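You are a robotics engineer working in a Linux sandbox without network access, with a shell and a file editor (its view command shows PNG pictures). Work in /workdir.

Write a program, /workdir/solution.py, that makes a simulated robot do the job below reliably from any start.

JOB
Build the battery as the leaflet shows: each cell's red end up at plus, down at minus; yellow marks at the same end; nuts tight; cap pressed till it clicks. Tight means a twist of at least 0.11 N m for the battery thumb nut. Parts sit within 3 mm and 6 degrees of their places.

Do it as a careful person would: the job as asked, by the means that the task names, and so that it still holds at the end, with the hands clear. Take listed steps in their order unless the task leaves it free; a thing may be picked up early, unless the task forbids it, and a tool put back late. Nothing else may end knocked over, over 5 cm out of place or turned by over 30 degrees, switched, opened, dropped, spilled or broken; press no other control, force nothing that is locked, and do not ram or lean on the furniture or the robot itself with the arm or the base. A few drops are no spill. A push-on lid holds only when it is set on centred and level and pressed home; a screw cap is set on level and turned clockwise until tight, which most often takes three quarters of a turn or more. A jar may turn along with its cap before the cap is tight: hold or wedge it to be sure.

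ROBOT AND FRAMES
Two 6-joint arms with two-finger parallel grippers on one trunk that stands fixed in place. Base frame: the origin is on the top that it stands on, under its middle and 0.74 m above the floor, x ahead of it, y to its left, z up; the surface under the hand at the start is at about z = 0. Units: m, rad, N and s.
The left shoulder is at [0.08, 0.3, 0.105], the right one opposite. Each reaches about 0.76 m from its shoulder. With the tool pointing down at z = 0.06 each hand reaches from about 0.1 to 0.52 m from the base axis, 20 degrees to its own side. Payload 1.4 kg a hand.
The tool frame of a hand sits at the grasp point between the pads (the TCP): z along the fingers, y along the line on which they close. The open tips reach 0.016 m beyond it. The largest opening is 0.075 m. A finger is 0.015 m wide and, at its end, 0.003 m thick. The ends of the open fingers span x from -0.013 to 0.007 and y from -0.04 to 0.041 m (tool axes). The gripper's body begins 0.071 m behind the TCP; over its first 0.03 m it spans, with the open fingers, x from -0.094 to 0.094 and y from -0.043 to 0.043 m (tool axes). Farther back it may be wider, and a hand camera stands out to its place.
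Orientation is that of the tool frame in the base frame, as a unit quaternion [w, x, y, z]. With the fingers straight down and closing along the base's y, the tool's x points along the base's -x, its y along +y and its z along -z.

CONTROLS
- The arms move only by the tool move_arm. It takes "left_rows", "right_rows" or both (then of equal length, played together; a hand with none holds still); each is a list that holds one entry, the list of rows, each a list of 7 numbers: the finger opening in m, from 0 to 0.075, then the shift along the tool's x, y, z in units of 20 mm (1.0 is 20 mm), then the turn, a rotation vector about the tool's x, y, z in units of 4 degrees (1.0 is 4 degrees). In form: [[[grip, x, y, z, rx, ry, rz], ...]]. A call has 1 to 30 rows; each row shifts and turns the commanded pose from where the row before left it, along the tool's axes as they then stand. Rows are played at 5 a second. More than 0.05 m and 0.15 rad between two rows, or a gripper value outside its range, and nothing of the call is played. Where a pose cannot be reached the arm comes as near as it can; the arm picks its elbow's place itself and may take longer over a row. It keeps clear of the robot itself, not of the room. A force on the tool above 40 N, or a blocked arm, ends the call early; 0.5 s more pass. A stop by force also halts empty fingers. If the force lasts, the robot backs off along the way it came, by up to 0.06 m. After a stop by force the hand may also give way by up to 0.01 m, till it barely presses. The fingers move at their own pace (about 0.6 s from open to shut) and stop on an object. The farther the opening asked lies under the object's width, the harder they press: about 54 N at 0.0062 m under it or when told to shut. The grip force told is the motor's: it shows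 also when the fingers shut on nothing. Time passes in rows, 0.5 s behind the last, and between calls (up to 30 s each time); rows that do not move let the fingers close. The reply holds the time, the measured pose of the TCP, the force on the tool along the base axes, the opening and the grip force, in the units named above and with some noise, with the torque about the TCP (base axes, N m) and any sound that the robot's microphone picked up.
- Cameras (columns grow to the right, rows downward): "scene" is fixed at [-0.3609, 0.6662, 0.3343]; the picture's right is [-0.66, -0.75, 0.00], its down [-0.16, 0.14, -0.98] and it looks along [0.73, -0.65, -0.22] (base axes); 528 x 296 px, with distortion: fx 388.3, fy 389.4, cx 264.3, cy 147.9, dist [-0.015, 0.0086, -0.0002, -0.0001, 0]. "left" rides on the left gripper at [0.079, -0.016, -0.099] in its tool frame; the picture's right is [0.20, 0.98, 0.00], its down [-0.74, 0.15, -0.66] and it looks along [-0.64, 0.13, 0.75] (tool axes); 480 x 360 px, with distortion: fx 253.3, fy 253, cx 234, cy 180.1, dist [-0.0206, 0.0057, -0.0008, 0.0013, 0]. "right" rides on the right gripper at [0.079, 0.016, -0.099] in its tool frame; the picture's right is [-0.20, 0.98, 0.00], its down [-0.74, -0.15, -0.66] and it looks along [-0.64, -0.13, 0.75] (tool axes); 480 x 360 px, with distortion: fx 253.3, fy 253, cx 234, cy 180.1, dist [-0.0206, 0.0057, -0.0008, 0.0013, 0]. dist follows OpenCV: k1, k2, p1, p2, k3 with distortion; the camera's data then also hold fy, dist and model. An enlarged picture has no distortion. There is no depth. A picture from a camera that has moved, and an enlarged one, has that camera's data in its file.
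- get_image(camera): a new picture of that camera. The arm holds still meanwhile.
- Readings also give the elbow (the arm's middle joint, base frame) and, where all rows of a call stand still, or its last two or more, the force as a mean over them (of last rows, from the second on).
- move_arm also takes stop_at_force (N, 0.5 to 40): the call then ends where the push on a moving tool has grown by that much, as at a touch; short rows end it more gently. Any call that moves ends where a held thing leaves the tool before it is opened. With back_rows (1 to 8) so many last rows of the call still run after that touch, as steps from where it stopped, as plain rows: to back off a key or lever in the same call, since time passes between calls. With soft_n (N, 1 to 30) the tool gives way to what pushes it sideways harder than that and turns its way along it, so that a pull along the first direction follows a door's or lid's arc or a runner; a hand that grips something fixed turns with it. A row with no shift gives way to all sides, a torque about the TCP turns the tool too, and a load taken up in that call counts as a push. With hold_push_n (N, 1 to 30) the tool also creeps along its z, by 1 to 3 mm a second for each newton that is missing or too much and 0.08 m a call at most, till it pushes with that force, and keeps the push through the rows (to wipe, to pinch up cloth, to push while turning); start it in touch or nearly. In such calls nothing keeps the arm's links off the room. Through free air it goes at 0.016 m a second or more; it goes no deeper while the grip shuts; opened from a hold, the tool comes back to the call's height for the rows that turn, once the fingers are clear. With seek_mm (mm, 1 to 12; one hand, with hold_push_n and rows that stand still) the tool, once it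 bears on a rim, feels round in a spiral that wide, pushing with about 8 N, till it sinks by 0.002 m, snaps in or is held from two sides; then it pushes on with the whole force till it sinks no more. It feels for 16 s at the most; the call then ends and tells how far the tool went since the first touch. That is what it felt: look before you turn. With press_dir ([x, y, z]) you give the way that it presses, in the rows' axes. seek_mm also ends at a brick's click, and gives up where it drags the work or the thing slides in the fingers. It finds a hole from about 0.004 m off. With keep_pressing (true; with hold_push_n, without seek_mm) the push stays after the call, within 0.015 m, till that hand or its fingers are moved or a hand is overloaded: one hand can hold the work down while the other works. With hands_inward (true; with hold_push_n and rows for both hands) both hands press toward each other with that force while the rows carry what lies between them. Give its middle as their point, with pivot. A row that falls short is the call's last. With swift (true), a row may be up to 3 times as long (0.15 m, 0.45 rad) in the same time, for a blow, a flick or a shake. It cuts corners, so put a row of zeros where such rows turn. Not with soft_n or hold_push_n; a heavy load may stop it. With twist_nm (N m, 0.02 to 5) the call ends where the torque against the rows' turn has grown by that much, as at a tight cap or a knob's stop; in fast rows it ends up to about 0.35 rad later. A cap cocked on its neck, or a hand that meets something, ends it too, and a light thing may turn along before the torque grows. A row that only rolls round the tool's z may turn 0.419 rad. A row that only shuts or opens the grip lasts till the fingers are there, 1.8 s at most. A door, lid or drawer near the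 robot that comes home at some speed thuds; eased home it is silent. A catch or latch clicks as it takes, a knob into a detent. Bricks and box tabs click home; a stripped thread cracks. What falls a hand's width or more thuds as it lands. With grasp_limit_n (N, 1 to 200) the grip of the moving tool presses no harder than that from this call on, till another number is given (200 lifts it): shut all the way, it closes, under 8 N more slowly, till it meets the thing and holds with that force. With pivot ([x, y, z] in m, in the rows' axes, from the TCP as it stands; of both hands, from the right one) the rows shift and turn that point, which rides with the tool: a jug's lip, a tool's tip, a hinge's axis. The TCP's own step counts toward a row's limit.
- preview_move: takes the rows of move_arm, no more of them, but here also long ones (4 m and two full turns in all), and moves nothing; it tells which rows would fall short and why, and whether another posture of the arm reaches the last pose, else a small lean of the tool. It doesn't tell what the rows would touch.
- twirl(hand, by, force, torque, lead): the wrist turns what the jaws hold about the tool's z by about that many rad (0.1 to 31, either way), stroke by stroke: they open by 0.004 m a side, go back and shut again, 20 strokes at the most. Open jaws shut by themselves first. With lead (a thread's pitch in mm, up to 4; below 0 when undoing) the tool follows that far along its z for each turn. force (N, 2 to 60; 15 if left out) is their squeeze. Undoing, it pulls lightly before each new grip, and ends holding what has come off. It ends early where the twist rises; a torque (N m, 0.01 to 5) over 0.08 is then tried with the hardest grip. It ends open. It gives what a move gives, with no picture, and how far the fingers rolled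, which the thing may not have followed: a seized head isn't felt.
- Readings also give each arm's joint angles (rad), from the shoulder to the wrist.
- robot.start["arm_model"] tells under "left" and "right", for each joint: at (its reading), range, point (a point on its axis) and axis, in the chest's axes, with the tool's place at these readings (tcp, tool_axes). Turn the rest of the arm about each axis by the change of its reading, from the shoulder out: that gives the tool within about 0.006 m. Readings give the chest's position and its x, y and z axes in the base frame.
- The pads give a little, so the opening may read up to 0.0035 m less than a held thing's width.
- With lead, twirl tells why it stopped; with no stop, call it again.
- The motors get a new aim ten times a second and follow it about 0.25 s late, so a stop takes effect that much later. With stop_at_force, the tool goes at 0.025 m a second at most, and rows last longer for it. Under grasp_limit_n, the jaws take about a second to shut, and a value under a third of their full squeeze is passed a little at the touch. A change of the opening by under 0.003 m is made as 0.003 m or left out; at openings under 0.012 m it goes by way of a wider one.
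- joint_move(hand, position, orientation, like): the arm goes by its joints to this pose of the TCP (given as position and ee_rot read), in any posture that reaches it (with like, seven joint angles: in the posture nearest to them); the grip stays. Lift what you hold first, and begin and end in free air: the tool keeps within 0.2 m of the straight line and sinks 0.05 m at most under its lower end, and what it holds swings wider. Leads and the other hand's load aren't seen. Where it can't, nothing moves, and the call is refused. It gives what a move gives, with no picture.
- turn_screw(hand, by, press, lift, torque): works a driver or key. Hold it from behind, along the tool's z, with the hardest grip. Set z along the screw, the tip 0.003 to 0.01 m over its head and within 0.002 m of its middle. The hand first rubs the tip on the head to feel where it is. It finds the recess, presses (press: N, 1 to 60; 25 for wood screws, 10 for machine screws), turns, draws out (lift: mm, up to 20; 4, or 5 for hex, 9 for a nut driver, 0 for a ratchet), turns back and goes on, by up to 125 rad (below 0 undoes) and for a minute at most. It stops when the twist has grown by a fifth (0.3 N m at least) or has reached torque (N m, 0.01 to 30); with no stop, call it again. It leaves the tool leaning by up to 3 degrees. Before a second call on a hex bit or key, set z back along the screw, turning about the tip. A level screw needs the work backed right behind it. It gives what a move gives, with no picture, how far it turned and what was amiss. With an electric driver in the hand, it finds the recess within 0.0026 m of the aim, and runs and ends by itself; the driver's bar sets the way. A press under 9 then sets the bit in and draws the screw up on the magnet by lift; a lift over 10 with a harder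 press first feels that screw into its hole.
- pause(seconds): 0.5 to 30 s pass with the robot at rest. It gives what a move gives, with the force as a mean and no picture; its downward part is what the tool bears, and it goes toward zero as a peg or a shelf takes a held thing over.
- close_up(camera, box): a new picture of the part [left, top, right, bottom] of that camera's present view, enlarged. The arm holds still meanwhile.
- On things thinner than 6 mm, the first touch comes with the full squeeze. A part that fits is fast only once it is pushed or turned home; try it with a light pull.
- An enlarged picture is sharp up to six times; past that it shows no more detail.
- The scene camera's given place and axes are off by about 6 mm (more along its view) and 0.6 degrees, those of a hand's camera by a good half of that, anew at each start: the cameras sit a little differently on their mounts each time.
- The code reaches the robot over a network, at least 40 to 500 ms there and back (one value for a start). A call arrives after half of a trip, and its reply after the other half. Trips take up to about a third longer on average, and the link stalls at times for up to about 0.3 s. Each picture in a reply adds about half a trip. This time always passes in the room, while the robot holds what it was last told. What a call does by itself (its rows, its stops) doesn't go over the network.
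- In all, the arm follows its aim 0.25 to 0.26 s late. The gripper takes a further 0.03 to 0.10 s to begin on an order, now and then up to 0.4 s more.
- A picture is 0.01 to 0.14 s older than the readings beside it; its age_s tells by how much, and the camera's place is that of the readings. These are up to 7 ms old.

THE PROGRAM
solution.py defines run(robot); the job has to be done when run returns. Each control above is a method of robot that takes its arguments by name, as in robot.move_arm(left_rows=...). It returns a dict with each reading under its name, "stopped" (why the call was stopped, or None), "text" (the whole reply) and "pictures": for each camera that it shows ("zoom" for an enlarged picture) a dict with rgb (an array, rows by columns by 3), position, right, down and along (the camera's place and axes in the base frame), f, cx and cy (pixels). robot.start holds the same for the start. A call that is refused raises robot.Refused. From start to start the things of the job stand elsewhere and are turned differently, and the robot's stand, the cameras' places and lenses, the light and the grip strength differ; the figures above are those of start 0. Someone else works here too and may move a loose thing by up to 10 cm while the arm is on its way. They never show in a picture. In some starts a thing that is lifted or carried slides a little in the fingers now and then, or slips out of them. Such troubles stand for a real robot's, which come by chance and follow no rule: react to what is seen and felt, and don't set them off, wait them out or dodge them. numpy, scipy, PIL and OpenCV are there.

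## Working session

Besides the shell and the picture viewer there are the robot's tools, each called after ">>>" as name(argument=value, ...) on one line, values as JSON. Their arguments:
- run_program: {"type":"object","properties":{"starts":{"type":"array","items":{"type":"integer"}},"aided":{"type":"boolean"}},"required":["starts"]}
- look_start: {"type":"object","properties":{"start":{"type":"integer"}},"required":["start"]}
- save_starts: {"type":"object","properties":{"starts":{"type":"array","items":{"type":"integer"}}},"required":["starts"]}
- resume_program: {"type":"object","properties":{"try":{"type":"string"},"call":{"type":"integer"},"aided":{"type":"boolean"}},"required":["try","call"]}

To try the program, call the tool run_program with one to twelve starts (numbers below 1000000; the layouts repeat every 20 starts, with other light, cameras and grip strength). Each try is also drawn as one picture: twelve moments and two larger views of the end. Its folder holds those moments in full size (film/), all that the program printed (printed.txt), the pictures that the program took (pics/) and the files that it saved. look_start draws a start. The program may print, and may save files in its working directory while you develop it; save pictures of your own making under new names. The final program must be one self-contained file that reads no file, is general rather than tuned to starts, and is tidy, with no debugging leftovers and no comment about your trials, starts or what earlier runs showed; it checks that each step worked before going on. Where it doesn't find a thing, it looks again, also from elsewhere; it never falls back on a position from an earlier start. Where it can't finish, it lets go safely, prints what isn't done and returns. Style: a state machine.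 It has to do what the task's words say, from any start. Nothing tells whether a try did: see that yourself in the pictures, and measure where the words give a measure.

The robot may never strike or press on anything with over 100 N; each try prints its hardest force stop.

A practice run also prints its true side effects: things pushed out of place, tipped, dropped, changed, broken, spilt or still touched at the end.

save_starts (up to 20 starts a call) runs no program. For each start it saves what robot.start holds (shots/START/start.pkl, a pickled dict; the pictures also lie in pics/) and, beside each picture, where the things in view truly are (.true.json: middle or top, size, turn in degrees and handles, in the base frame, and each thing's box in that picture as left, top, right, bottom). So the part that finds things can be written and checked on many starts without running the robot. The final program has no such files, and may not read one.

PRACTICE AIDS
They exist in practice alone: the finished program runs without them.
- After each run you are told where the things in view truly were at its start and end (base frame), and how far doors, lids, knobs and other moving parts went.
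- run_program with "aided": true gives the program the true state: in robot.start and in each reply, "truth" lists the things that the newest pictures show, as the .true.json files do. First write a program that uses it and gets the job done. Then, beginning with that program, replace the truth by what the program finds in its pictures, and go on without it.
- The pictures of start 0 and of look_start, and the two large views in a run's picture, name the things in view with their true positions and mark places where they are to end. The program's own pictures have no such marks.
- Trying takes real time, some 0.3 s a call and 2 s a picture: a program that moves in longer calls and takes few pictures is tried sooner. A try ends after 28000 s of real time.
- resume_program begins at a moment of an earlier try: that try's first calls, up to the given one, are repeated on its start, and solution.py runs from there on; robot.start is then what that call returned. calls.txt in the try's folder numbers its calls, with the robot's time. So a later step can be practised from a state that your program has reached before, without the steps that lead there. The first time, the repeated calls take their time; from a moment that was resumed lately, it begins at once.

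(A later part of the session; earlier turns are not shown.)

```bash
cd /workdir && cat src/s8_job.py
```

```text
# ---------------------------------------------------------------------------------------------
# The job

class Step:
    """A part and its place on the cradle; heights are those of the part's underside.

    The part comes by way of a spot aside of its place to the height where it enters.  A small part
    is first rested on a ledge there.  The fingers have room down to the release height.
    """

    def __init__(self, name, kind, at, seat, entry, aside, ledge=0, release=None, upturned=False):
        self.name, self.kind, self.aside, self.ledge = name, kind, np.r_[aside, 0] * MM, ledge * MM
        self.seat, self.entry, self.release = seat * MM, entry * MM, (release or seat) * MM
        self.base = frame(np.r_[at, 0] * MM)
        if upturned:
            self.base = self.base @ frame(kind.high[2] * EZ, math.pi * EX)

    def place(self, cradle, height):
        return cradle.pose @ frame(height * EZ) @ self.base


STEPS = [
    *[Step(f'cell {number + 1}', CELL, (x, y), 4, CRADLE_TOP, (0, 1.6 * y), release=17.5, upturned=not is_plus((x, y)))
      for number, (x, y) in enumerate(POCKETS)],
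    Step('top holder', HOLDER, (0, 0), 67, ROD_TOP, (0, 45)),
    *[Step(f'link bar {number + 1}', BAR, (-12.5, y), 77, 81, (0, 0.75 * y), ledge=81, release=78.5)
      for number, y in enumerate((12.5, -12.5))],
    Step('terminal block', BLOCK, (22, 0), 77, 81, (13, 0), ledge=81),
    Step('cover', COVER, (0, 0), 81, 99, (0, 45)),
    *[Step(f'thumb nut {number + 1}', NUT, (x, 0), 91, ROD_TOP, (aside, 0), ledge=91)
      for number, (x, aside) in enumerate(((ROD_X, -55), (-ROD_X, 25)))],
    Step('dust cap', CAP, (22, 0), 91, 99, (-25, 0), ledge=91)]
NUT_STEPS = [step for step in STEPS if step.kind is NUT]
THREAD_START, THREAD_PITCH = 94.4 * MM, 0.7 * MM
LEAST_RUN, RUN_DOWN, BED_DOWN, MOST_RUN = 28.0, 36.3, 40.3, 60.0
FIRM_STOPS = 2
CAP_SNAP = 93 * MM
NUT_OPENING = 0.029
SEARCH_REACH = 5.5 * MM
HOVER = 0.109
DITHER = np.array([(0, 0, 0), (0, 0, 0), (1, 0, 0), (-1, 0, 0), (0, 1, 0), (0, -1, 0)]) * MM
PATIENCE = 14


class Job:
    """The state machine: each state does its work and gives the next one."""

    def __init__(self, robot):
        self.link = Link(robot)
        self.arms = self.link.arms
        self.room = Room(self.arms)
        self.eyes = Eyes(self.link, self.room)
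        self.planner = Planner(self.room, self.eyes)
        self.hands = Hands(self.room, self.eyes)
        self.build, self.put_off = [], []
        self.part = self.stance = None
        self.turned, self.stops, self.bedded = {}, {}, set()
        self.surveyed = self.cradle_placed = self.cradle_lost = False
        self.setbacks = self.misses = self.rightings = 0

    @property
    def cradle(self):
        return self.build[0]

    @property
    def step(self):
        return STEPS[len(self.build) - 1]

    @property
    def holder(self):
        return next((arm for arm in self.arms if arm.held), None)

    def run(self, state=None):
        state = state or self.survey
        while state:
            try:
                state = state()
            except Setback as setback:
                print(f'Setback: {setback}.')
                self.setbacks += 1
                state = self.recover if self.setbacks < PATIENCE else self.give_up

    def survey(self):
        """Looks round from high up, maps the fixtures and finds the cradle."""
        for arm in self.arms:
            for swing in (arm.home[0], 35 * DEG, 75 * DEG):
                arm.follow([arm.joints, np.r_[swing, RAISED]])
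                self.eyes.shoot(arm)
            arm.follow([arm.joints, arm.home])
        self.room.things = []
        self.eyes.map_fixtures()
        likely = sorted((guess for view in self.eyes.wide_views for guess in guesses(view, CRADLE, on_level)),
                        key=lambda guess: -guess[0])
        for view in self.eyes.sweep([pose[:3, 3] for _, pose in likely[:2]] or [0.3 * EX]):
            self.build = detect(view, CRADLE, self.room.besides(), on_level, self.room.doubt)[:1]
            if self.build:
                self.room.things.append(self.cradle)
                return self.calibrate
        raise Setback('the cradle was not found')

    def calibrate(self):
        self.eyes.calibration.forget_place(self.cradle.pose)
        by_nearness = sorted(self.arms, key=lambda arm: length(arm.foot - self.cradle.middle))
        for arms, count, doubt in ((by_nearness, 3, 0.015), (by_nearness[::-1], 6, 0.005)):
            for arm in arms:
                self.eyes.calibrate(arm, self.cradle, count)
            self.eyes.map_fixtures()
            self.room.doubt = doubt
        self.eyes.refit_trays()
        self.surveyed = True
        return self.take_stock

    def take_stock(self):
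        self.eyes.search([tray.middle for tray in self.room.of_kind(KIT_TRAY, CELL_TRAY)], PARTS)
        return self.choose_part

    def place_cradle(self):
        """Draws the empty cradle a little nearer if a rod stands at the edge of reach."""
        place = self.planner.handier_place(self.cradle)
        way = place and self.planner.search(self.cradle, [Place(self.cradle.pose), place], None)
        if way:
            self.surveyed = False
            try:
                self.hands.seize(self.cradle, way[0])
                self.hands.lift(self.cradle, way[0])
                self.hands.set_down(way[1])
            finally:
                self.hands.lower(way[0].arm)
            self.sight_build(way[0].arm)
        self.surveyed = self.cradle_placed = True
        return self.choose_part

    def choose_part(self):
        """Picks what is to be done next, and the loose part for it."""
        if not self.cradle_placed:
            return self.place_cradle
        if len(self.stops) < len(self.turned):
            return self.run_down
        if len(self.stops) == len(NUT_STEPS) and min(self.stops.values()) < FIRM_STOPS:
            return self.tighten if len(self.bedded) == len(NUT_STEPS) else self.bed_down
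        if len(self.build) > len(STEPS):
            return self.finish
        kind = self.step.kind
        if kind in self.eyes.lacking():
            self.eyes.search([(self.part or self.cradle).middle], [kind], examinations=8)
        loose = [thing for thing in self.room.of_kind(kind) if thing not in self.build]
        if not loose:
            self.eyes.mirages.clear()
            raise Setback(f'no {kind.name} was found')
        up = self.step.base[:3, 2]
        self.part = min(loose, key=lambda thing: (self.put_off.count(thing),
                                                  length(thing.middle - self.cradle.middle) - thing.pose[:3, 2] @ up))
        if self.part.doubtful:
            return self.examine
        return self.right if self.part.has_fallen else self.take

    def examine(self):
        """Makes sure how a part lies that is in doubt."""
        found = self.eyes.examine(self.part.kind, self.part.middle, [self.part])
        if not found:
            self.eyes.forget(self.part)
            raise Setback(f'the {self.part.kind.name} is not where it seemed to be')
        self.part.pose, self.part.doubtful = found.pose, False
        return self.choose_part

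    def right(self):
        """Turns a small part that has fallen over by one face towards upright."""
        self.part.doubtful = True
        way = self.planner.way_to_right(self.part)
        self.hands.seize(self.part, way[0])
        self.hands.lift(self.part, way[0])
        self.hands.set_down(way[1])
        self.part.doubtful = True
        self.rightings += 1
        return self.choose_part if self.rightings < PATIENCE else self.give_up

    def take(self):
        try:
            way = self.planner.plan(self.part, self.goal(self.step))
        except Setback:
            self.eyes.forget(self.part)
            raise
        self.hands.seize(self.part, way[0])
        return self.carry if self.hands.lift(self.part, way[0]) else self.prise

    def prise(self):
        """Frees a cell that is wedged between a socket and the rim of its tray."""
        self.put_off.append(self.part)
        stance, side = self.planner.stance_to_rock(self.part)
        self.hands.seize(self.part, stance)
        self.hands.rock(stance.arm, self.part, side)
        if not self.hands.lift(self.part, stance):
            raise Setback('the cell is still wedged in its tray')
        return self.carry

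    def carry(self):
        """Brings the held part to the cradle, or sets it down where it can be taken anew."""
        arm = self.holder
        try:
            way = self.planner.plan(self.part, self.goal(self.step), regrasp=self.misses % 4 == 3 or arm.holds_askew)
        except Setback:
            self.hands.set_down(self.planner.put_aside(arm))
            self.room.things.remove(self.part)
            raise
        self.stance = way[0]
        if len(way) > 1:
            self.hands.set_down(self.stance)
            self.misses += self.misses % 4 == 3
            return self.take
        self.hands.go(arm, shifted(self.stance.tool, self.stance.place.offsets[-1]))
        self.hands.check_hold(arm)
        self.sight_build(arm)
        arm.settle(shifted(self.tool_at(self.step.entry + 9 * MM), self.aside(self.step)), 3 * MM, 2)
        return self.gauge if self.step.ledge else self.insert

    def gauge(self):
        """Rests a small part on the build, since a picture alone leaves its distance in doubt."""
        arm, step, aside = self.holder, self.step, self.aside(self.step)
        arm.glide(shifted(self.tool_at(step.ledge + 4 * MM), aside))
        arm.sink(self.height() - step.ledge, 4, beyond=6 * MM)
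        self.sight_build(arm)
        self.eyes.measure_hold(arm)
        self.eyes.gauge_hold(arm, self.height() - step.ledge)
        arm.ease()
        arm.settle(shifted(self.tool_at(step.entry + 9 * MM), aside), 3 * MM, 2)
        return self.insert

    def insert(self):
        """Lines the part up with its place and feels it in."""
        arm, step = self.holder, self.step
        arm.settle(self.tool_at(step.entry + 9 * MM), 1.5 * MM)
        if step.kind is NUT:
            self.hands.turn(arm, self.part.middle, WIND_BACK, self.build)
        arm.steer(self.tool_at(step.entry + 4 * MM))
        if step.kind not in (HOLDER, COVER):
            self.sight_build(arm)
        arm.steer(self.tool_at(step.entry + 0.5 * MM) @ frame(DITHER[self.misses % len(DITHER)]), 1.2 * MM)
        fingers_land = step.entry - apply(inverse(arm.hold), TIP_Z * EZ)[2]
        depths = {CELL: (step.release, 0), BAR: (np.clip(fingers_land + 0.5 * MM, step.seat, step.release), 3 * MM),
                  NUT: (THREAD_START, 2 * MM), CAP: (CAP_SNAP, 2 * MM)}
        depth, beyond = depths.get(step.kind, (step.seat, 3 * MM))
        if arm.sink(self.height() - depth, 4, beyond, SEARCH_REACH) > 2 * MM:
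            self.miss()
        return {NUT: self.start_thread, CAP: self.press}.get(step.kind, self.release)

    def start_thread(self):
        """Turns the nut on to its rod under a light push, and tries it with a light pull."""
        arm, step = self.holder, self.step
        self.turned[step] = self.hands.turn(arm, self.part.middle, START, self.build)[0]
        heights = []
        for rise in (0, 7 * MM):
            arm.rise(rise)
            self.sight_build(arm)
            heights.append(self.height())
        if heights[1] - heights[0] > 2 * MM:
            del self.turned[step]
            self.miss()
        arm.glide(shifted(arm.pose, -5 * MM * EZ), 2 * MM)
        return self.release

    def press(self):
        """Pushes the cap down, harder each time, till it clicks."""
        arm, clicks = self.holder, self.link.clicks
        for push in (14, 24, 34):
            joints = arm.joints
            arm.shift_push(joints, 0, push)
            arm.shift_push(joints, push, 0)
            if self.link.clicks > clicks:
                return self.release
        self.miss()

    def release(self):
        arm, step = self.holder, self.step
        self.hands.let_go(arm, self.stance.opening, 0.02)
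        self.part.pose = step.place(self.cradle, self.seat(step))
        self.build.append(self.part)
        return self.check

    def check(self):
        """Makes sure that the part that was let go sits in its place."""
        step = STEPS[len(self.build) - 2]
        if not self.is_in_place(step):
            self.build.remove(self.part)
            self.turned.pop(step, None)
            self.part.doubtful = True
            raise Setback(f'the {step.name} does not sit in its place')
        self.setbacks = self.misses = 0
        for arm in self.arms:
            arm.barred.clear()
        return self.choose_part

    def run_down(self):
        """Turns a nut till it is just short of the cover, which a single nut would tilt."""
        step = next(step for step in self.turned if step not in self.stops)
        stance, stalls = self.reach_nut(step), 0
        while self.turned[step] < RUN_DOWN and stalls < 3:
            angle, resisted = self.turn_nut(step, stance, RUN, RUN_DOWN + 0.15 - self.turned[step])
            stalls = stalls + 1 if resisted or angle < 0.3 else 0
        self.hands.let_go(stance.arm, NUT_OPENING, 0.02)
        if self.turned[step] < LEAST_RUN:
            raise Setback(f'the {step.name} does not run down')
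        self.stops[step] = 0
        return self.choose_part

    def bed_down(self):
        """Turns the nuts on by turns while the fingertips press the cover down, so that no play is left under it."""
        step = min((step for step in NUT_STEPS if step not in self.bedded), key=self.turned.get)
        stance = self.reach_nut(step)
        if self.turn_nut(step, stance, BED)[1] or self.turned[step] > BED_DOWN:
            self.bedded.add(step)
        self.hands.let_go(stance.arm, NUT_OPENING, 0.02)
        return self.choose_part

    def tighten(self):
        """Twists the nuts slowly and by turns, with the fingertips clear of the cover, till each stands fast twice."""
        step = min(self.stops, key=self.stops.get)
        if self.turned[step] > MOST_RUN:
            return self.give_up
        stance = self.reach_nut(step)
        resisted = self.turn_nut(step, stance, CREEP)[1]
        stops = self.stops.pop(step)
        self.stops[step] = stops + 1 if resisted else 0
        self.hands.let_go(stance.arm, NUT_OPENING, 0.02)
        return self.choose_part

    def finish(self):
        """Looks over the parts on top once more, and parks the arms."""
        astray = [step.name for step in STEPS[-4:] if not self.is_in_place(step)]
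        for arm in self.arms:
            self.room.park(arm)
        print('Not in place: ' + ', '.join(astray) if astray else 'The battery is built.')

    def recover(self):
        """Gets the hands clear, and goes on from what is held and what is known."""
        if self.holder and self.step in self.turned:
            return self.release
        for arm in self.arms:
            self.hands.clear(arm)
        if not self.surveyed:
            return self.survey
        if self.cradle_lost:
            self.eyes.find_build(self.build)
            self.cradle_lost = False
        return self.carry if self.holder else self.choose_part

    def give_up(self):
        """Sets down what is held, parks the arms and tells what is left."""
        for arm in self.arms:
            try:
                if arm.held and self.step in self.turned:
                    self.hands.let_go(arm, NUT_OPENING)
                self.hands.clear(arm)
                if arm.held:
                    self.hands.set_down(self.planner.put_aside(arm))
                self.room.park(arm)
            except Setback as setback:
                print(f'Setback: {setback}.')
        left = [step.name for step in STEPS[max(len(self.build) - 1, 0):]]
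        left += [f'tightening {step.name}' for step in NUT_STEPS if self.stops.get(step, 0) < FIRM_STOPS]
        print('Not done:', ', '.join(left))

    def aside(self, step):
        """From a part's place to the spot that it comes by; a plate comes from the side of the nearer arm."""
        aside = self.cradle.pose[:3, :3] @ step.aside
        if step.kind in (HOLDER, COVER):
            aside *= np.sign(aside @ min((arm.foot - self.cradle.middle for arm in self.arms), key=length))
        return aside

    def goal(self, step):
        rise, aside = (step.entry - step.release) * EZ, self.aside(step)
        offsets = [rise + 3 * MM * EZ, rise + 9 * MM * EZ + aside]
        if step.kind is not CELL:
            offsets.append((HOVER - step.release) * EZ + aside)
        return Place(step.place(self.cradle, step.release), 0, offsets, 8 * DEG, (2.5 * MM,))

    def seat(self, step):
        """The height at which a part that is let go comes to rest."""
        if step in self.turned:
            return max(step.seat, THREAD_START - THREAD_PITCH * self.turned[step] / (2 * math.pi))
        return step.seat

    def tool_at(self, height):
        """The tool pose that holds the part over its place."""
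        place = self.part.kind.alike(self.step.place(self.cradle, height), self.part.pose)
        return place @ inverse(self.holder.hold)

    def height(self):
        return self.holder.pose[2, 3] - self.tool_at(0)[2, 3]

    def sight_build(self, arm):
        if not self.eyes.track_build(self.eyes.shoot(arm, apply(self.cradle.pose, CRADLE.corners)), self.build):
            self.cradle_lost = True
            raise Setback('the cradle is no longer where it was')

    def is_in_place(self, step):
        """Whether a part on the build shows at its place, from where the hand is or else from elsewhere."""
        arm, part, tried = self.stance.arm, self.build[STEPS.index(step) + 1], []
        for _ in range(4):
            part.pose = step.place(self.cradle, self.seat(step))
            if tried:
                points = np.r_[apply(self.cradle.pose, CRADLE.corners), apply(part.pose, part.kind.corners)]
                view = self.eyes.look(points, self.build, near=0.24, avoid=tried)
                arm = view.arm if view else arm
            tried.append(apply(arm.pose, arm.camera[:3, 3]))
            self.sight_build(arm)
            place = part.pose
            view = self.eyes.shoot(arm, around(part.middle, part.kind.radius + 0.005))
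            seen = self.eyes.refit(view, [part], frame(part.middle), spread(0.5, 1.5), spread(4, 8))
            part.pose = part.kind.alike(part.pose, place)
            strays = length(apply(part.pose, part.kind.hull) - apply(place, part.kind.hull)).max()
            tilted = part.kind in (BAR, BLOCK) and lean(inverse(place) @ part.pose) > 3.5 * DEG
            if seen and strays < 2.5 * MM and not tilted:
                part.pose = place
                return True
        return False

    def miss(self):
        self.misses += 1
        raise Setback(f'the {self.step.name} did not go in')

    def nut_of(self, step):
        nut = self.build[STEPS.index(step) + 1]
        nut.pose = NUT.alike(step.place(self.cradle, self.seat(step)), nut.pose)
        return nut

    def reach_nut(self, step):
        """Brings an open hand over a nut that is on its rod."""
        stance = self.planner.stance_to_turn(self.nut_of(step))
        stance.arm.set_grip(NUT_OPENING)
        self.hands.go(stance.arm, backed_off(stance.tool, 0.02))
        return stance

    def turn_nut(self, step, stance, stroke, most=np.inf):
        """Takes a new grip on a nut and turns it by one stroke; gives the angle and whether it resisted."""
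        arm, hold = stance.arm, inverse(stance.tool) @ stance.place.pose

        def tool(height):
            return shifted(NUT.alike(self.nut_of(step).pose, arm.pose @ hold) @ inverse(hold), height * EZ)

        arm.settle(tool(14 * MM), 2.5 * MM)
        self.hands.turn(arm, self.nut_of(step).middle, WIND_BACK, self.build)
        self.sight_build(arm)
        arm.settle(tool(8 * MM), 2 * MM, 2)
        arm.settle(tool(stroke.rise), 0.8 * MM)
        self.hands.grip(arm, self.nut_of(step), stance.width, NUT_OPENING)
        angle, resisted = self.hands.turn(arm, apply(arm.pose, hold[:3, 3]), stroke, self.build, most)
        self.turned[step] += angle
        arm.set_grip(NUT_OPENING)
        return angle, resisted


def run(robot):
    Job(robot).run()
```

```bash
cd /workdir && cat src/s5_room.py
```

```text
# ---------------------------------------------------------------------------------------------
# The room: what stands where, and how to move without touching it

HORIZON = 0.08
CLUTTER_TOP = 0.105
JOINT_WEIGHTS = np.array([1.5, 1.5, 1.2, 0.7, 0.7, 0.5])
JOINT_MARGIN = 2.5 * DEG
MAST = np.array([(0, 0, 0.02, 0.044), (0, 0, 0.07, 0.034),
                 *[(0.02 - z / 4, 0, z, 0.024) for z in np.arange(0.11, 0.5, 0.03)]])
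DOWN = frame(turn=(0, math.pi, 0))


class Room:
    def __init__(self, arms):
        self.arms = arms
        self.things = []
        self.screens = []
        self.doubt = 0.05

    def of_kind(self, *kinds):
        return [thing for thing in self.things if thing.kind in kinds]

    def besides(self, *things):
        return [thing for thing in self.things + self.screens if thing not in things]

    def landing(self, eye, ray):
        """Where a ray meets the top of a plate, a tray's floor or the table."""
        for thing in sorted(self.of_kind(COVER, HOLDER, KIT_TRAY, CELL_TRAY), key=lambda thing: -thing.middle[2]):
            level = TRAY_FLOOR if thing.kind in (KIT_TRAY, CELL_TRAY) else thing.middle[2] + thing.kind.middle[2]
            point = on_level(eye, ray, level)
            if np.all(np.abs(apply(inverse(thing.pose), point)[:2]) < thing.kind.high[:2]):
                return point
        return on_level(eye, ray)

    def rim_beside(self, thing):
        """The direction of the tray's rim if a cell stands close to it, where a socket may wedge it."""
        for tray in self.of_kind(CELL_TRAY):
            inset = tray.kind.high[:2] - np.abs(apply(inverse(tray.pose), thing.middle)[:2])
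            if thing.kind is CELL and abs(thing.pose[2, 2]) > 0.9 and 0 < inset.min() < 0.026:
                return tray.pose[:3, inset.argmax()]
        return None

    def clearance(self, centres, radii, skip=(), floor=True):
        """Least distance from the table and the things, for each of several sets of spheres."""
        shape = centres.shape[:2]
        points, radii = centres.reshape(-1, 3), np.broadcast_to(radii, shape).ravel()
        bottoms = points[:, 2] - radii
        gaps = np.minimum(bottoms if floor else np.inf + bottoms, HORIZON)
        low = np.flatnonzero(bottoms < CLUTTER_TOP + 0.03)
        low_points, low_radii = points[low], radii[low]
        for thing in self.besides(*skip):
            if thing in self.screens:
                gaps = np.minimum(gaps, thing.distance(points) - radii - 0.005)
            else:
                reach = length(thing.kind.high - thing.kind.middle) + 0.03
                near = low[((low_points - thing.middle) ** 2).sum(1) < (reach + low_radii) ** 2]
                gaps[near] = np.minimum(gaps[near], thing.distance(points[near]) - radii[near])
        return gaps.reshape(shape).min(1)

    def other(self, arm):
        return self.arms[arm is self.arms[0]]

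    def robot_clearance(self, arm, tools, centres, radii, parked=False):
        """Least distance of an arm from the mast, its own foot and axis, and the other arm, as it is or parked."""
        other = self.other(arm)
        tool, its_centres, its_radii = other.spheres(other.home if parked else other.joints)
        fixed = np.vstack([MAST, np.c_[its_centres[0], its_radii],
                           np.c_[apply(tool[0], HAND_BULK[:, :3]), HAND_BULK[:, 3]],
                           *[np.r_[each.foot + (-0.02, 0, 0.045), 0.085] for each in self.arms]])
        hand = apply(tools, HAND_BULK[:, :3])
        moving = np.concatenate([hand, centres[:, 3:]], axis=1)
        gaps = length(moving[:, :, None] - fixed[:, :3]) - fixed[:, 3] - np.r_[HAND_BULK[:, 3], radii[3:]][:, None]
        own = length(hand[:, :, None] - centres[:, None, :3]) - HAND_BULK[:, 3:] - 0.035
        barred = [2 * length(hand - apply(pose, HAND_BULK[:, :3])).max(1) - 0.07 for pose in arm.barred]
        off_axis = length((centres[:, -1] - arm.foot)[:, :2]) - 0.04
        return np.min([gaps.min((1, 2)), own.min((1, 2)), off_axis, *barred], axis=0)

    def arm_clearance(self, arm, joints, skip=()):
        """Least distances of an arm with its load from the things and from the robot, its lowest point, its place."""
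        tools, centres, radii = arm.spheres(joints)
        spheres = hand_spheres(arm.gap)
        if arm.held:
            load = apply(arm.hold, arm.held.kind.hull)
            spheres = np.r_[spheres, np.c_[load, np.zeros(len(load))]]
        hand = apply(tools, spheres[:, :3])
        gaps = np.c_[np.minimum(self.clearance(hand, spheres[:, 3], [arm.held, *skip]),
                                self.clearance(centres[:, 1:], radii[1:], [arm.held])),
                     self.robot_clearance(arm, tools, centres, radii)]
        return gaps, (hand[..., 2] - spheres[:, 3]).min(1), tools[:, :3, 3]

    def is_roomy(self, gaps):
        return (gaps > (0.015 + self.doubt, 0.02)).all(1)

    def route(self, arm, goal, ceiling):
        """Joint waypoints that keep clear of things and, away from both ends, above the ceiling."""
        ends = np.array([arm.joints, goal])
        end_gaps, end_lows, end_places = self.arm_clearance(arm, ends)

        def is_clear(joints):
            gaps, lows, places = self.arm_clearance(arm, joints)
            away = places[:, None] - end_places
            wanted = np.minimum((end_gaps - 0.002 + 0.25 * length(away)[..., None]).min(1), (0.01 + self.doubt, 0.015))
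            height = np.minimum((end_lows - 0.02 + length(away[..., :2])).min(1), ceiling)
            return (gaps >= wanted).all(1) & (lows >= height)

        def line_is_clear(start, end):
            count = 2 + int(np.abs((end - start) * JOINT_WEIGHTS).max() / 0.03)
            return is_clear(np.linspace(start, end, count)).all()

        if line_is_clear(*ends):
            return list(ends)
        shares = np.clip(RANDOM.uniform(-0.5, 1.5, (400, 1)), 0, 1)
        scatter = RANDOM.normal(size=(400, 6)) * RANDOM.uniform(0.05, 0.5, (400, 1))
        nodes = ends[0] + shares * (ends[1] - ends[0]) + scatter
        nodes = np.clip(nodes, arm.limits[:, 0] + JOINT_MARGIN, arm.limits[:, 1] - JOINT_MARGIN)
        nodes = nodes[(np.abs(nodes[:, 4] - math.pi / 2) < 1.3) & (nodes[:, 2] < 2.6)]
        gaps, lows, _ = self.arm_clearance(arm, nodes)
        nodes = np.r_[ends, nodes[self.is_roomy(gaps) & (lows > ceiling + 0.01)][:90]]
        costs = length((nodes[:, None] - nodes) * JOINT_WEIGHTS) + 0.2
        checked = {}
        for _ in range(400):
            distances, previous = dijkstra(costs, indices=1, return_predecessors=True)
            if np.isinf(distances[0]):
                break
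            path = [0]
            while path[-1] != 1:
                path.append(previous[path[-1]])
            for edge in zip(path, path[1:]):
                if edge not in checked:
                    checked[edge] = line_is_clear(*nodes[list(edge)])
                if not checked[edge]:
                    costs[edge] = costs[edge[::-1]] = np.inf
                    break
            else:
                return list(nodes[path])
        return None

    def travel(self, arm, goal):
        """Takes an arm to joint angles, high over the work if there is such a way."""
        path = self.route(arm, goal, CLUTTER_TOP) or self.route(arm, goal, 0.0)
        if not path:
            raise Setback(f'there is no free way for the {arm.side} arm')
        arm.follow(path)

    def park(self, arm):
        if np.abs(arm.joints - arm.home).max() > 0.05:
            self.travel(arm, arm.home)

    def give_way_to(self, arm):
        self.park(self.other(arm))


# ---------------------------------------------------------------------------------------------
# Looking for things

PARTS = {CELL: 6, HOLDER: 1, COVER: 1, BLOCK: 1, BAR: 2, CAP: 1, NUT: 2}
SURE = {CAP: 0.75, NUT: 0.45}
FLOOR_CELL = 0.004
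FLOOR_GRID = np.stack(np.meshgrid(np.arange(-0.3, 1.1, FLOOR_CELL), np.arange(-1, 1, FLOOR_CELL), [0.0],
                                  indexing='ij'), -1)[:, :, 0]


def match_on_floor(inner_map, outer_map, size, turns, open_behind=False):
    """Pose of the rectangle that best fills with the inner map and is bordered by the outer one."""
    half = int((length(np.array(size)) / 2 + 0.03) / FLOOR_CELL)
    offsets = np.stack(np.meshgrid(*[np.arange(-half, half + 1) * FLOOR_CELL] * 2, indexing='ij'), -1)
    best = -np.inf, None
    for turn in turns:
        local = offsets @ spin(turn)[:2, :2]
        over = (np.abs(local) - np.array(size) / 2).max(-1)
        inner = (over < 0) * np.where(over > -0.025, 1, 0.3)
        outer = (over > 0) & (over < 0.025) & ~(open_behind & (local[..., 0] > size[0] / 4))
        scores = sum(cv2.filter2D(image, -1, (mask / mask.sum()).astype(np.float32), borderType=cv2.BORDER_CONSTANT)
                     for image, mask in ((inner_map, inner), (outer_map, outer))) / 2
        cell = np.unravel_index(scores.argmax(), scores.shape)
        if scores[cell] > best[0]:
            best = scores[cell], frame(FLOOR_GRID[cell], (0, 0, turn))
    return best[1]


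class Eyes:
    """Takes pictures with the hand cameras and keeps the room up to date."""

    def __init__(self, link, room):
        self.link, self.room, self.arms = link, room, link.arms
        self.calibration = Calibration(self.arms)
        self.wide_views = []
        self.green = None
        self.mirages = []

    def shoot(self, arm, points=None):
        """A picture of the whole view, or enlarged round some points."""
        focal, centre, size = arm.lens
        width, middle = size[0], size / 2
        if points is not None:
            local = apply(inverse(arm.pose @ arm.camera), points)
            pixels = np.clip(focal * local[:, :2] / np.maximum(local[:, 2:], 0.02) + centre, 0, size)
            width = np.clip((np.ptp(pixels, axis=0) * size[0] / size).max() + 12, size[0] / 6, size[0])
            middle = (pixels.min(0) + pixels.max(0)) / 2
        box = math.ceil(width / 4) * 4 * size / size[0]
        corner = np.clip(middle - box / 2, 0, size - box).astype(int)
        reply = self.link.call('close_up', camera=arm.side, box=[int(v) for v in (*corner, *(corner + box))])
        view = View(arm, reply['pictures']['zoom'])
        if points is None:
            self.wide_views.append(view)
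        return view

    def framed(self, arm, tools, points):
        """Share of the points that lie in the picture and clear of the fingers, for each tool pose."""
        focal, centre, size = arm.lens
        in_tool = apply(inverse(tools), points)
        local = apply(inverse(arm.camera), in_tool)
        pixels = focal * local[..., :2] / np.maximum(local[..., 2:], 1e-3) + centre
        share = cast(arm.camera[:3, 3], in_tool.reshape(-1, 3), [(frame(), hand_hulls(arm.gap))])[0]
        return (np.all((pixels > 8) & (pixels < size - 8), axis=-1) & (share.reshape(len(tools), -1) > 1)).mean(1)

    def unhidden(self, eye, points, skip):
        bodies = [(thing.pose, thing.kind.bulk) for thing in self.room.besides(*skip)]
        return cast(eye, points, bodies)[0] > 0.97

    def viewpoints(self, arm, points, distances, count=3000):
        """Random postures, high over the work, from which the arm's camera sees the points."""
        focal, centre, size = arm.lens
        tilts = RANDOM.normal(size=(count, 3)) * (0.45, 0.45, 0)
        tools = frame(turn=tilts) @ spin(RANDOM.uniform(0, 2 * math.pi, count)) @ DOWN
        pixels = RANDOM.uniform((0.15, 0.1), (0.85, 0.5), (count, 2)) * size
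        rays = unit(np.c_[(pixels - centre) / focal, np.ones(count)]) * RANDOM.uniform(*distances, (count, 1))
        tools[:, :3, 3] = points.mean(0) - (tools[:, :3, :3] @ apply(arm.camera, rays)[..., None])[..., 0]
        tools = tools[tools[:, 2, 3] > CLUTTER_TOP + TIP_Z + self.room.doubt]
        joints, room, _ = arm.solve(tools)
        keep = (room > 2 * JOINT_MARGIN) & (np.abs(joints[:, 4] - math.pi / 2) < 1.1)
        if keep.any():
            gaps, lows, _ = self.room.arm_clearance(arm, joints[keep])
            keep[keep] = (self.room.is_roomy(gaps) & (lows > CLUTTER_TOP + self.room.doubt)
                          & (self.framed(arm, tools[keep], points) > 0.95))
        return joints[keep], apply(tools[keep], arm.camera[:3, 3])

    def look(self, points, skip=(), arms=None, near=0.3, avoid=(), wider=0.0):
        """An enlarged picture of some points; an arm moves if no camera sees them well.

        Avoid lists places of the camera that the new one should differ from.
        """
        arms = [arm for arm in arms or self.arms if not arm.held]
        middle = points.mean(0)

        def faults(eyes):
            sight = eyes - middle
            repeats = sum(unit(sight) @ unit(eye - middle) > math.cos(20 * DEG) for eye in avoid)
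            return 12 * np.maximum(length(sight) - near, 0) + 10 * np.maximum(0.75 - unit(sight)[:, 2], 0) + 4 * repeats

        options = []
        for arm in arms:
            eye = apply(arm.pose, arm.camera[:3, 3])
            if self.framed(arm, arm.pose[None], points)[0] > 0.95:
                options.append((faults(eye[None])[0], arm, None, eye))
        if not any(option[0] < 0.5 and self.unhidden(option[3], points, skip).mean() > 0.85 for option in options):
            for arm in arms:
                joints, eyes = self.viewpoints(arm, points, (0.16, max(near, length(middle - arm.foot))))
                costs = 0.5 + faults(eyes) + length((joints - arm.joints) * JOINT_WEIGHTS)
                options += [(costs[k], arm, joints[k], eyes[k]) for k in np.argsort(costs)[:25]]
        if not options:
            return None
        _, arm, joints, _ = min(options,
                                key=lambda option: option[0] - 8 * self.unhidden(option[3], points, skip).mean())
        if joints is not None:
            self.room.give_way_to(arm)
            self.room.travel(arm, joints)
        return self.shoot(arm, np.r_[points, around(middle, wider)])

    def floor_map(self, test, height=0.0, favour=1):
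        """From above, from -1 to 1: how surely the points at a height show where a test of the picture holds."""
        votes, total = np.zeros((2, *FLOOR_GRID.shape[:2]), np.float32)
        for view in self.wide_views:
            view.settle()
            match, seen = view.look_up(test(view), FLOOR_GRID + height * EZ)
            weight = seen * (0.3 * view.eye[2] / length(view.eye - FLOOR_GRID) ** 2) ** 2
            votes += weight * np.where(match, favour, -1)
            total += weight * np.where(match, favour, 1)
        return votes / (total + 5e-3)

    def map_fixtures(self):
        """Finds the leaflet, with the wall behind it, and the two trays."""
        green = self.green = self.floor_map(View.shows_table)
        beige = np.minimum(-green, 0.75 + 0.25 * self.floor_map(View.shows_tray))
        low = (self.floor_map(View.shows_table, 0.12) > 0.1) | (FLOOR_GRID[..., 0] < 0.15)
        tall = np.where(low, -1, -self.floor_map(View.shows_table, 0, 3)).astype(np.float32)
< truncated lines 287-295 >
...D) < 0] = -1
        for kind in (KIT_TRAY, CELL_TRAY):
            tray = Thing(kind, match_on_floor(beige, green, 2 * kind.high[:2], np.arange(0, 180, 3) * DEG))
            beige[tray.distance(FLOOR_GRID) < 0.01] = -1
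            self.room.things.append(tray)

    def recognise(self, view, kind):
        """Things of a kind in a picture, leaving out the known ones and the leaflet's drawings."""
        known = self.room.besides()
        found = detect(view, kind, known, self.room.landing, self.room.doubt)
        solid = [thing for thing in known if thing.kind is not (CELL_TRAY if kind is CELL else KIT_TRAY)]
        return [thing for thing in found if not any(thing.overlaps(other) for other in solid)]

    def calibrate(self, arm, cradle, count):
        """Shows the cradle to an arm's camera from postures that differ as much as they can."""
        self.room.give_way_to(arm)
        visited, used = [arm.joints], 0
        for _ in range(2 * count):
            outline = apply(cradle.pose, CRADLE.corners)
            joints, eyes = self.viewpoints(arm, outline, (0.2, max(0.35, length(cradle.middle - arm.foot))))
            if not len(joints):
                break
            novelty = length(joints[:, None] - np.array(visited)).min(1) - 0.25 * length(joints - arm.joints)
            best = next((k for k in np.argsort(-novelty) if unit(eyes[k] - cradle.middle)[2] > 0.45
                         and self.unhidden(eyes[k], outline, [cradle]).mean() > 0.8), 0)
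            visited.append(joints[best])
            self.room.travel(arm, joints[best])
            view = self.shoot(arm, around(cradle.middle, 0.075 + 0.03 / (1 + used)))
            used += self.learn(view, cradle)
            self.shoot(arm)
            if used == count:
                return
        if used < count / 2:
            raise Setback(f'the {arm.side} camera has seen too little of the cradle')

    def learn(self, view, cradle):
        for sighted in detect(view, CRADLE, [], on_level, 0.05)[:1]:
            fit = Fit([sighted], [view], [], frame(sighted.middle), spread(15, 5), (1.5, 1, 0.6))
            if fit.support > 0.6 and self.calibration.update(view, fit):
                cradle.pose = self.calibration.cradle_pose(self.calibration.state)
                return True
        return False

    def search_spots(self, focus):
        """Places on the table within reach, those nearest to the points of the focus first."""
        spots = FLOOR_GRID[::10, ::10].reshape(-1, 3) + 0.012 * EZ
        reach = np.min([length(spots - arm.foot) for arm in self.arms], axis=0)
        spots = spots[(reach > 0.08) & (reach < 0.7) & (spots[:, 0] > -0.1) & (length(spots) > 0.07)]
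        for thing in self.room.besides(*self.room.of_kind(KIT_TRAY, CELL_TRAY)):
            spots = spots[thing.distance(spots) > 0]
        return spots[np.argsort(length(spots[:, None] - np.array(focus)).min(1))]

    def sweep(self, focus, size=0.035):
        """Pictures that cover the table bit by bit, starting at the focus, for things up to a size."""
        spots = self.search_spots(focus)
        while len(spots):
            view = self.look(around(spots[0], size), near=0.36, wider=3 * size)
            covered = np.arange(len(spots)) == 0
            if view:
                yield view
                seen = self.unhidden(view.eye, spots, []) & (length(spots - view.eye) < 0.5)
                for offset in around(np.zeros(3), 0.63 * size):
                    seen &= view.look_up(view.free, spots + offset)[1]
                covered |= seen
            spots = spots[~covered]

    def refit_trays(self):
        for tray in self.room.of_kind(KIT_TRAY, CELL_TRAY):
            outline = apply(tray.pose, tray.kind.bulk[0].rim)
            views = sorted(self.wide_views, key=lambda view: -view.look_up(view.free, outline)[1].mean()
                           / length(view.eye - tray.middle))[:5]
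            fit = Fit([tray], views, self.room.besides(tray), tray.pose, spread((15, 15, 0.2), (0.1, 0.1, 6)),
                      (12, 8, 5, 3, 2))
            if fit.support > 0.4:
                fit.accept()

    def lacking(self):
        return [kind for kind, count in PARTS.items() if len(self.room.of_kind(kind)) < count]

    def note_parts(self, view):
        """Adds the missing parts that a picture shows, once an enlarged one bears them out."""
        for kind in self.lacking():
            for sighted in self.recognise(view, kind):
                if kind not in self.lacking() or sum(sighted.overlaps(other) for other in self.mirages) > 1:
                    continue
                close = self.shoot(view.arm, around(sighted.middle, kind.radius + 0.01))
                found = self.recognise(close, kind)
                if found and found[0].merit > SURE.get(kind, 0.55):
                    thing = found[0]
                    thing.doubtful = lean(thing.pose) > 0.5 or any(thing.overlaps(other) for other in self.mirages)
                    self.room.things.append(thing)

    def unexplained(self, view, kind):
        """Places where a kind's telling colour shows although nothing that is known has it there."""
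        colour, _, area = kind.anchors[0]
        known = self.room.besides()
        for middle, pixels in view.blobs(colour):
            ray = view.ray(middle)
            if ray[2] < -0.25:
                floor = on_level(view.eye, ray)
                share = cast(view.eye, floor[None], [(thing.pose, thing.kind.bulk) for thing in known])[0][0]
                spot = view.eye + min(share, 1) * (floor - view.eye)
                gaps = [solid.distance(apply(inverse(thing.pose), spot)) for thing in known
                        for solid in thing.kind.solids if solid.colour == colour or thing in self.room.screens]
                if min(gaps) > 5 * MM and 0.15 < pixels * (view.project(spot)[1] / view.focal) ** 2 / area < 3.5:
                    yield spot

    def examine(self, kind, spot, skip=()):
        """The thing near a spot, be it upright, leaning or fallen over, as looks from several sides show it."""
        others, views = self.room.besides(*skip), []
        for _ in range(3):
            view = self.look(around(spot, kind.radius), skip, near=0.24, avoid=[view.eye for view in views],
                             wider=1.5 * kind.radius + 0.01)
            views += [view] if view else []
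        if len(views) < 2:
            return None
        likely = [guess for view in views for guess in guesses(view, kind, self.room.landing)]
        things = [Thing(kind, pose) for score, pose in likely + tumbled(views, kind, spot, others) if score > 0.5]
        things = [thing for thing in things if length(thing.middle - spot) < kind.radius + 0.02]
        for thing in things:
            thing.merit = fit_freely(views, thing, others)
        rivals = [other for other in others if other.kind in (CELL, BAR, BLOCK, NUT, CAP, LEAFLET)]
        things = [thing for thing in things if thing.merit > 0.45 and not any(map(thing.overlaps, rivals))]
        return max(things, key=lambda thing: thing.merit + 0.05 * (lean(thing.pose) < 0.2), default=None)

    def search(self, focus, kinds, pictures=70, examinations=0):
        """Looks over the table, from the focus outward, till no part of the kinds is missing."""
        examined = []
        for number, view in enumerate(self.sweep(focus)):
            self.note_parts(view)
            for kind in kinds if examinations else ():
                for spot in self.unexplained(view, kind):
                    is_new = all(length(spot - other) > 0.025 for other in examined)
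                    if is_new and len(examined) < examinations and kind in self.lacking():
                        examined.append(spot)
                        self.room.things += filter(None, [self.examine(kind, spot)])
            if number == pictures or not set(kinds) & set(self.lacking()):
                return

    def refit(self, view, things, pivot, tight, loose):
        """Corrects the pose of a rigid group, with more leeway if that suits far better; gives the fit's support."""
        others = self.room.besides(*things)
        fit = Fit(things, [view], others, pivot, tight, (3, 2, 1.2, 0.8, 0.6))
        if fit.support < 0.75:
            wide = Fit(things, [view], others, pivot, loose, (8, 5, 3, 2, 1, 0.6))
            if wide.support > max(fit.support + 0.12, 0.65):
                fit = wide
        if fit.support < 0.4 or fit.count < 20:
            return 0.0
        fit.accept()
        return fit.support

    def forget(self, thing):
        self.room.things.remove(thing)
        self.mirages.append(thing)

    def track(self, arm, thing):
        """Brings a loose thing's pose up to date from where the camera is; forgets it if it has gone."""
        view = self.shoot(arm, around(thing.middle, thing.kind.radius + 0.01))
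        float_height = apply(thing.pose, thing.kind.hull)[:, 2].min() - self.room.landing(thing.middle, -EZ)[2]
        if abs(float_height) < 3 * MM:
            thing.pose = shifted(thing.pose, -float_height * EZ)
        support = self.refit(view, [thing], frame(thing.middle), spread((2.5, 2.5, 0.35), (0.7, 0.7, 4)),
                             spread((6, 6, 2), 10))
        if support > 0.7 or support > 0.5 and view.colour_score(thing.kind, thing.pose[None])[0] > 0.45:
            if thing.kind is COVER:
                self.find_window(view, thing)
            return
        self.forget(thing)
        self.note_parts(self.shoot(arm))
        raise Setback(f'the {thing.kind.name} is no longer where it was')

    @staticmethod
    def find_window(view, cover):
        """Turns the cover's pose end for end if its window, which is not blue, shows at the other end."""
        poses = cover.pose @ spin(np.array([0, math.pi]))
        blue, seen = view.look_up(view.colour_map(COLOUR_INDEX['blue']), apply(poses, COVER.solids[1].skin(MM)[0]))
        here, there = ((blue > 0.1) * seen).sum(1) / np.maximum(seen.sum(1), 1)
        if seen.mean(1).min() > 0.5 and there < here - 0.2:
            cover.pose = poses[1]

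    def measure_hold(self, arm):
        """Measures how a thing sits between the fingers: as it was gripped, unless it has plainly slid."""
        thing = arm.held
        view = self.shoot(arm, around(thing.middle, thing.kind.radius + 0.005))
        others, pads = self.room.besides(thing), view.tool @ frame((TIP_Z - 6 * MM) * EZ)
        loose = spread((3, 1.5, 4), (1.5, 12, 1.5))
        thing.pose = view.tool @ arm.first_hold
        fit = Fit([thing], [view], others, pads, spread((0.6, 1.5, 0.45), 0.8), (3, 2, 1.2, 0.8, 0.6))
        has_slid = length(fit.step[[0, 2]]) > 2 * MM
        if has_slid or fit.support < 0.75:
            slides = RANDOM.normal(size=(1500, 2, 3)) * spread((5, 0, 6), (0, 20, 0)).reshape(2, 3)
            poses = pads @ frame(slides[:, 0], slides[:, 1]) @ inverse(pads) @ thing.pose
            likely = poses[view.colour_score(thing.kind, poses, 1 * MM).argmax()]
            wide = max((Fit([Thing(thing.kind, pose)], [view], others, pads, loose, (6, 4, 3, 2, 1, 0.6))
                        for pose in (thing.pose, fit.pose, likely)), key=lambda fit: fit.credit)
            if wide.support > 0.55 and wide.credit > fit.support + (-0.05 if has_slid else 0.12):
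                fit, arm.first_hold = wide, inverse(view.tool) @ wide.pose
        if fit.support > 0.3:
            arm.hold = inverse(view.tool) @ fit.pose
        arm.note_reading()
        return fit

    def ground_follows(self, before, thing, foot):
        """Whether the ground at a gripped thing's foot has gone with the hand since an earlier picture."""
        after = self.shoot(before.arm, around(foot, 0.04))
        motion = after.tool @ inverse(before.tool)
        spots = foot + np.mgrid[-30:31, -30:31, :1].reshape(3, -1).T * MM
        shades, seen = before.look_up(before.rgb, spots)
        seen &= cast(before.eye, spots, [(thing.pose, thing.kind.bulk)])[0] > 1
        seen &= cast(after.eye, spots, [(motion @ thing.pose, thing.kind.bulk)])[0] > 1
        later, shown = after.look_up(after.rgb, np.stack([spots, apply(motion, spots)]))
        stayed, followed = np.abs(later - shades)[:, seen & shown.all(0)].sum((1, 2))
        return followed < 0.85 * stayed

    def gauge_hold(self, arm, drop):
        """Moves a held thing along the line of sight to where a touch has shown it to be, lower by a drop."""
        sight = arm.held.middle - apply(arm.pose, arm.camera[:3, 3])
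        arm.hold = arm.first_hold = inverse(arm.pose) @ shifted(arm.held.pose, -sight * drop / sight[2])
        arm.note_reading()

    def track_build(self, view, build):
        """Brings the pose of the cradle, with all that is on it, up to date; gives whether it was made out."""
        cradle = build[0]
        level = frame(cradle.pose[:3, 3] * (1, 1, 0), heading(cradle.pose) * EZ) @ inverse(cradle.pose)
        for thing in build:
            thing.pose = level @ thing.pose
        height, tilt = (0.15, 0.1) if view.arm.held and view.arm.held.kind in (HOLDER, COVER) else (0.8, 0.4)
        return self.refit(view, build, frame(cradle.middle), spread((2, 2, height), (tilt, tilt, 2)),
                          spread((8, 8, height), (tilt, tilt, 8))) > 0.5

    def follow_build(self, arm, build, axis, angle):
        """Like track_build, where the build may have gone along with a turn of the hand by up to an angle."""
        others = self.room.besides(*build)
        view = self.shoot(arm, apply(build[0].pose, CRADLE.corners))

        def support(motion):
            moved = [Thing(thing.kind, motion @ thing.pose) for thing in build]
            return Fit(moved, [view], others, frame(moved[0].middle), spread((4, 4, 1), (0.4, 0.4, 4)),
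                       (4, 2, 1)).support

        motion = max(turned_about(axis, np.arange(0, angle + 3 * DEG, 7 * DEG)), key=support)
        for thing in build:
            thing.pose = motion @ thing.pose
        return self.track_build(view, build)

    def find_build(self, build):
        """Searches for the cradle, with all that is on it, round where it was."""
        cradle = build[0]
        places = [(thing.kind, inverse(cradle.pose) @ thing.pose) for thing in build]
        whole = Kind('battery', [solid.placed(pose) for kind, pose in places for solid in kind.solids], [], by_top=True)
        whole.anchors = [(colour, apply(pose, spot), area) for kind, pose in places
                         for colour, spot, area in kind.anchors if kind is not NUT and pose[2, 2] > 0]
        for _, view in zip(range(12), self.sweep([cradle.middle], 0.09)):
            for found in detect(view, whole, self.room.besides(*build), on_level, self.room.doubt):
                motion = found.pose @ inverse(cradle.pose)
                for thing in build:
                    thing.pose = motion @ thing.pose
                return
        raise Setback('the cradle was not found again')
```

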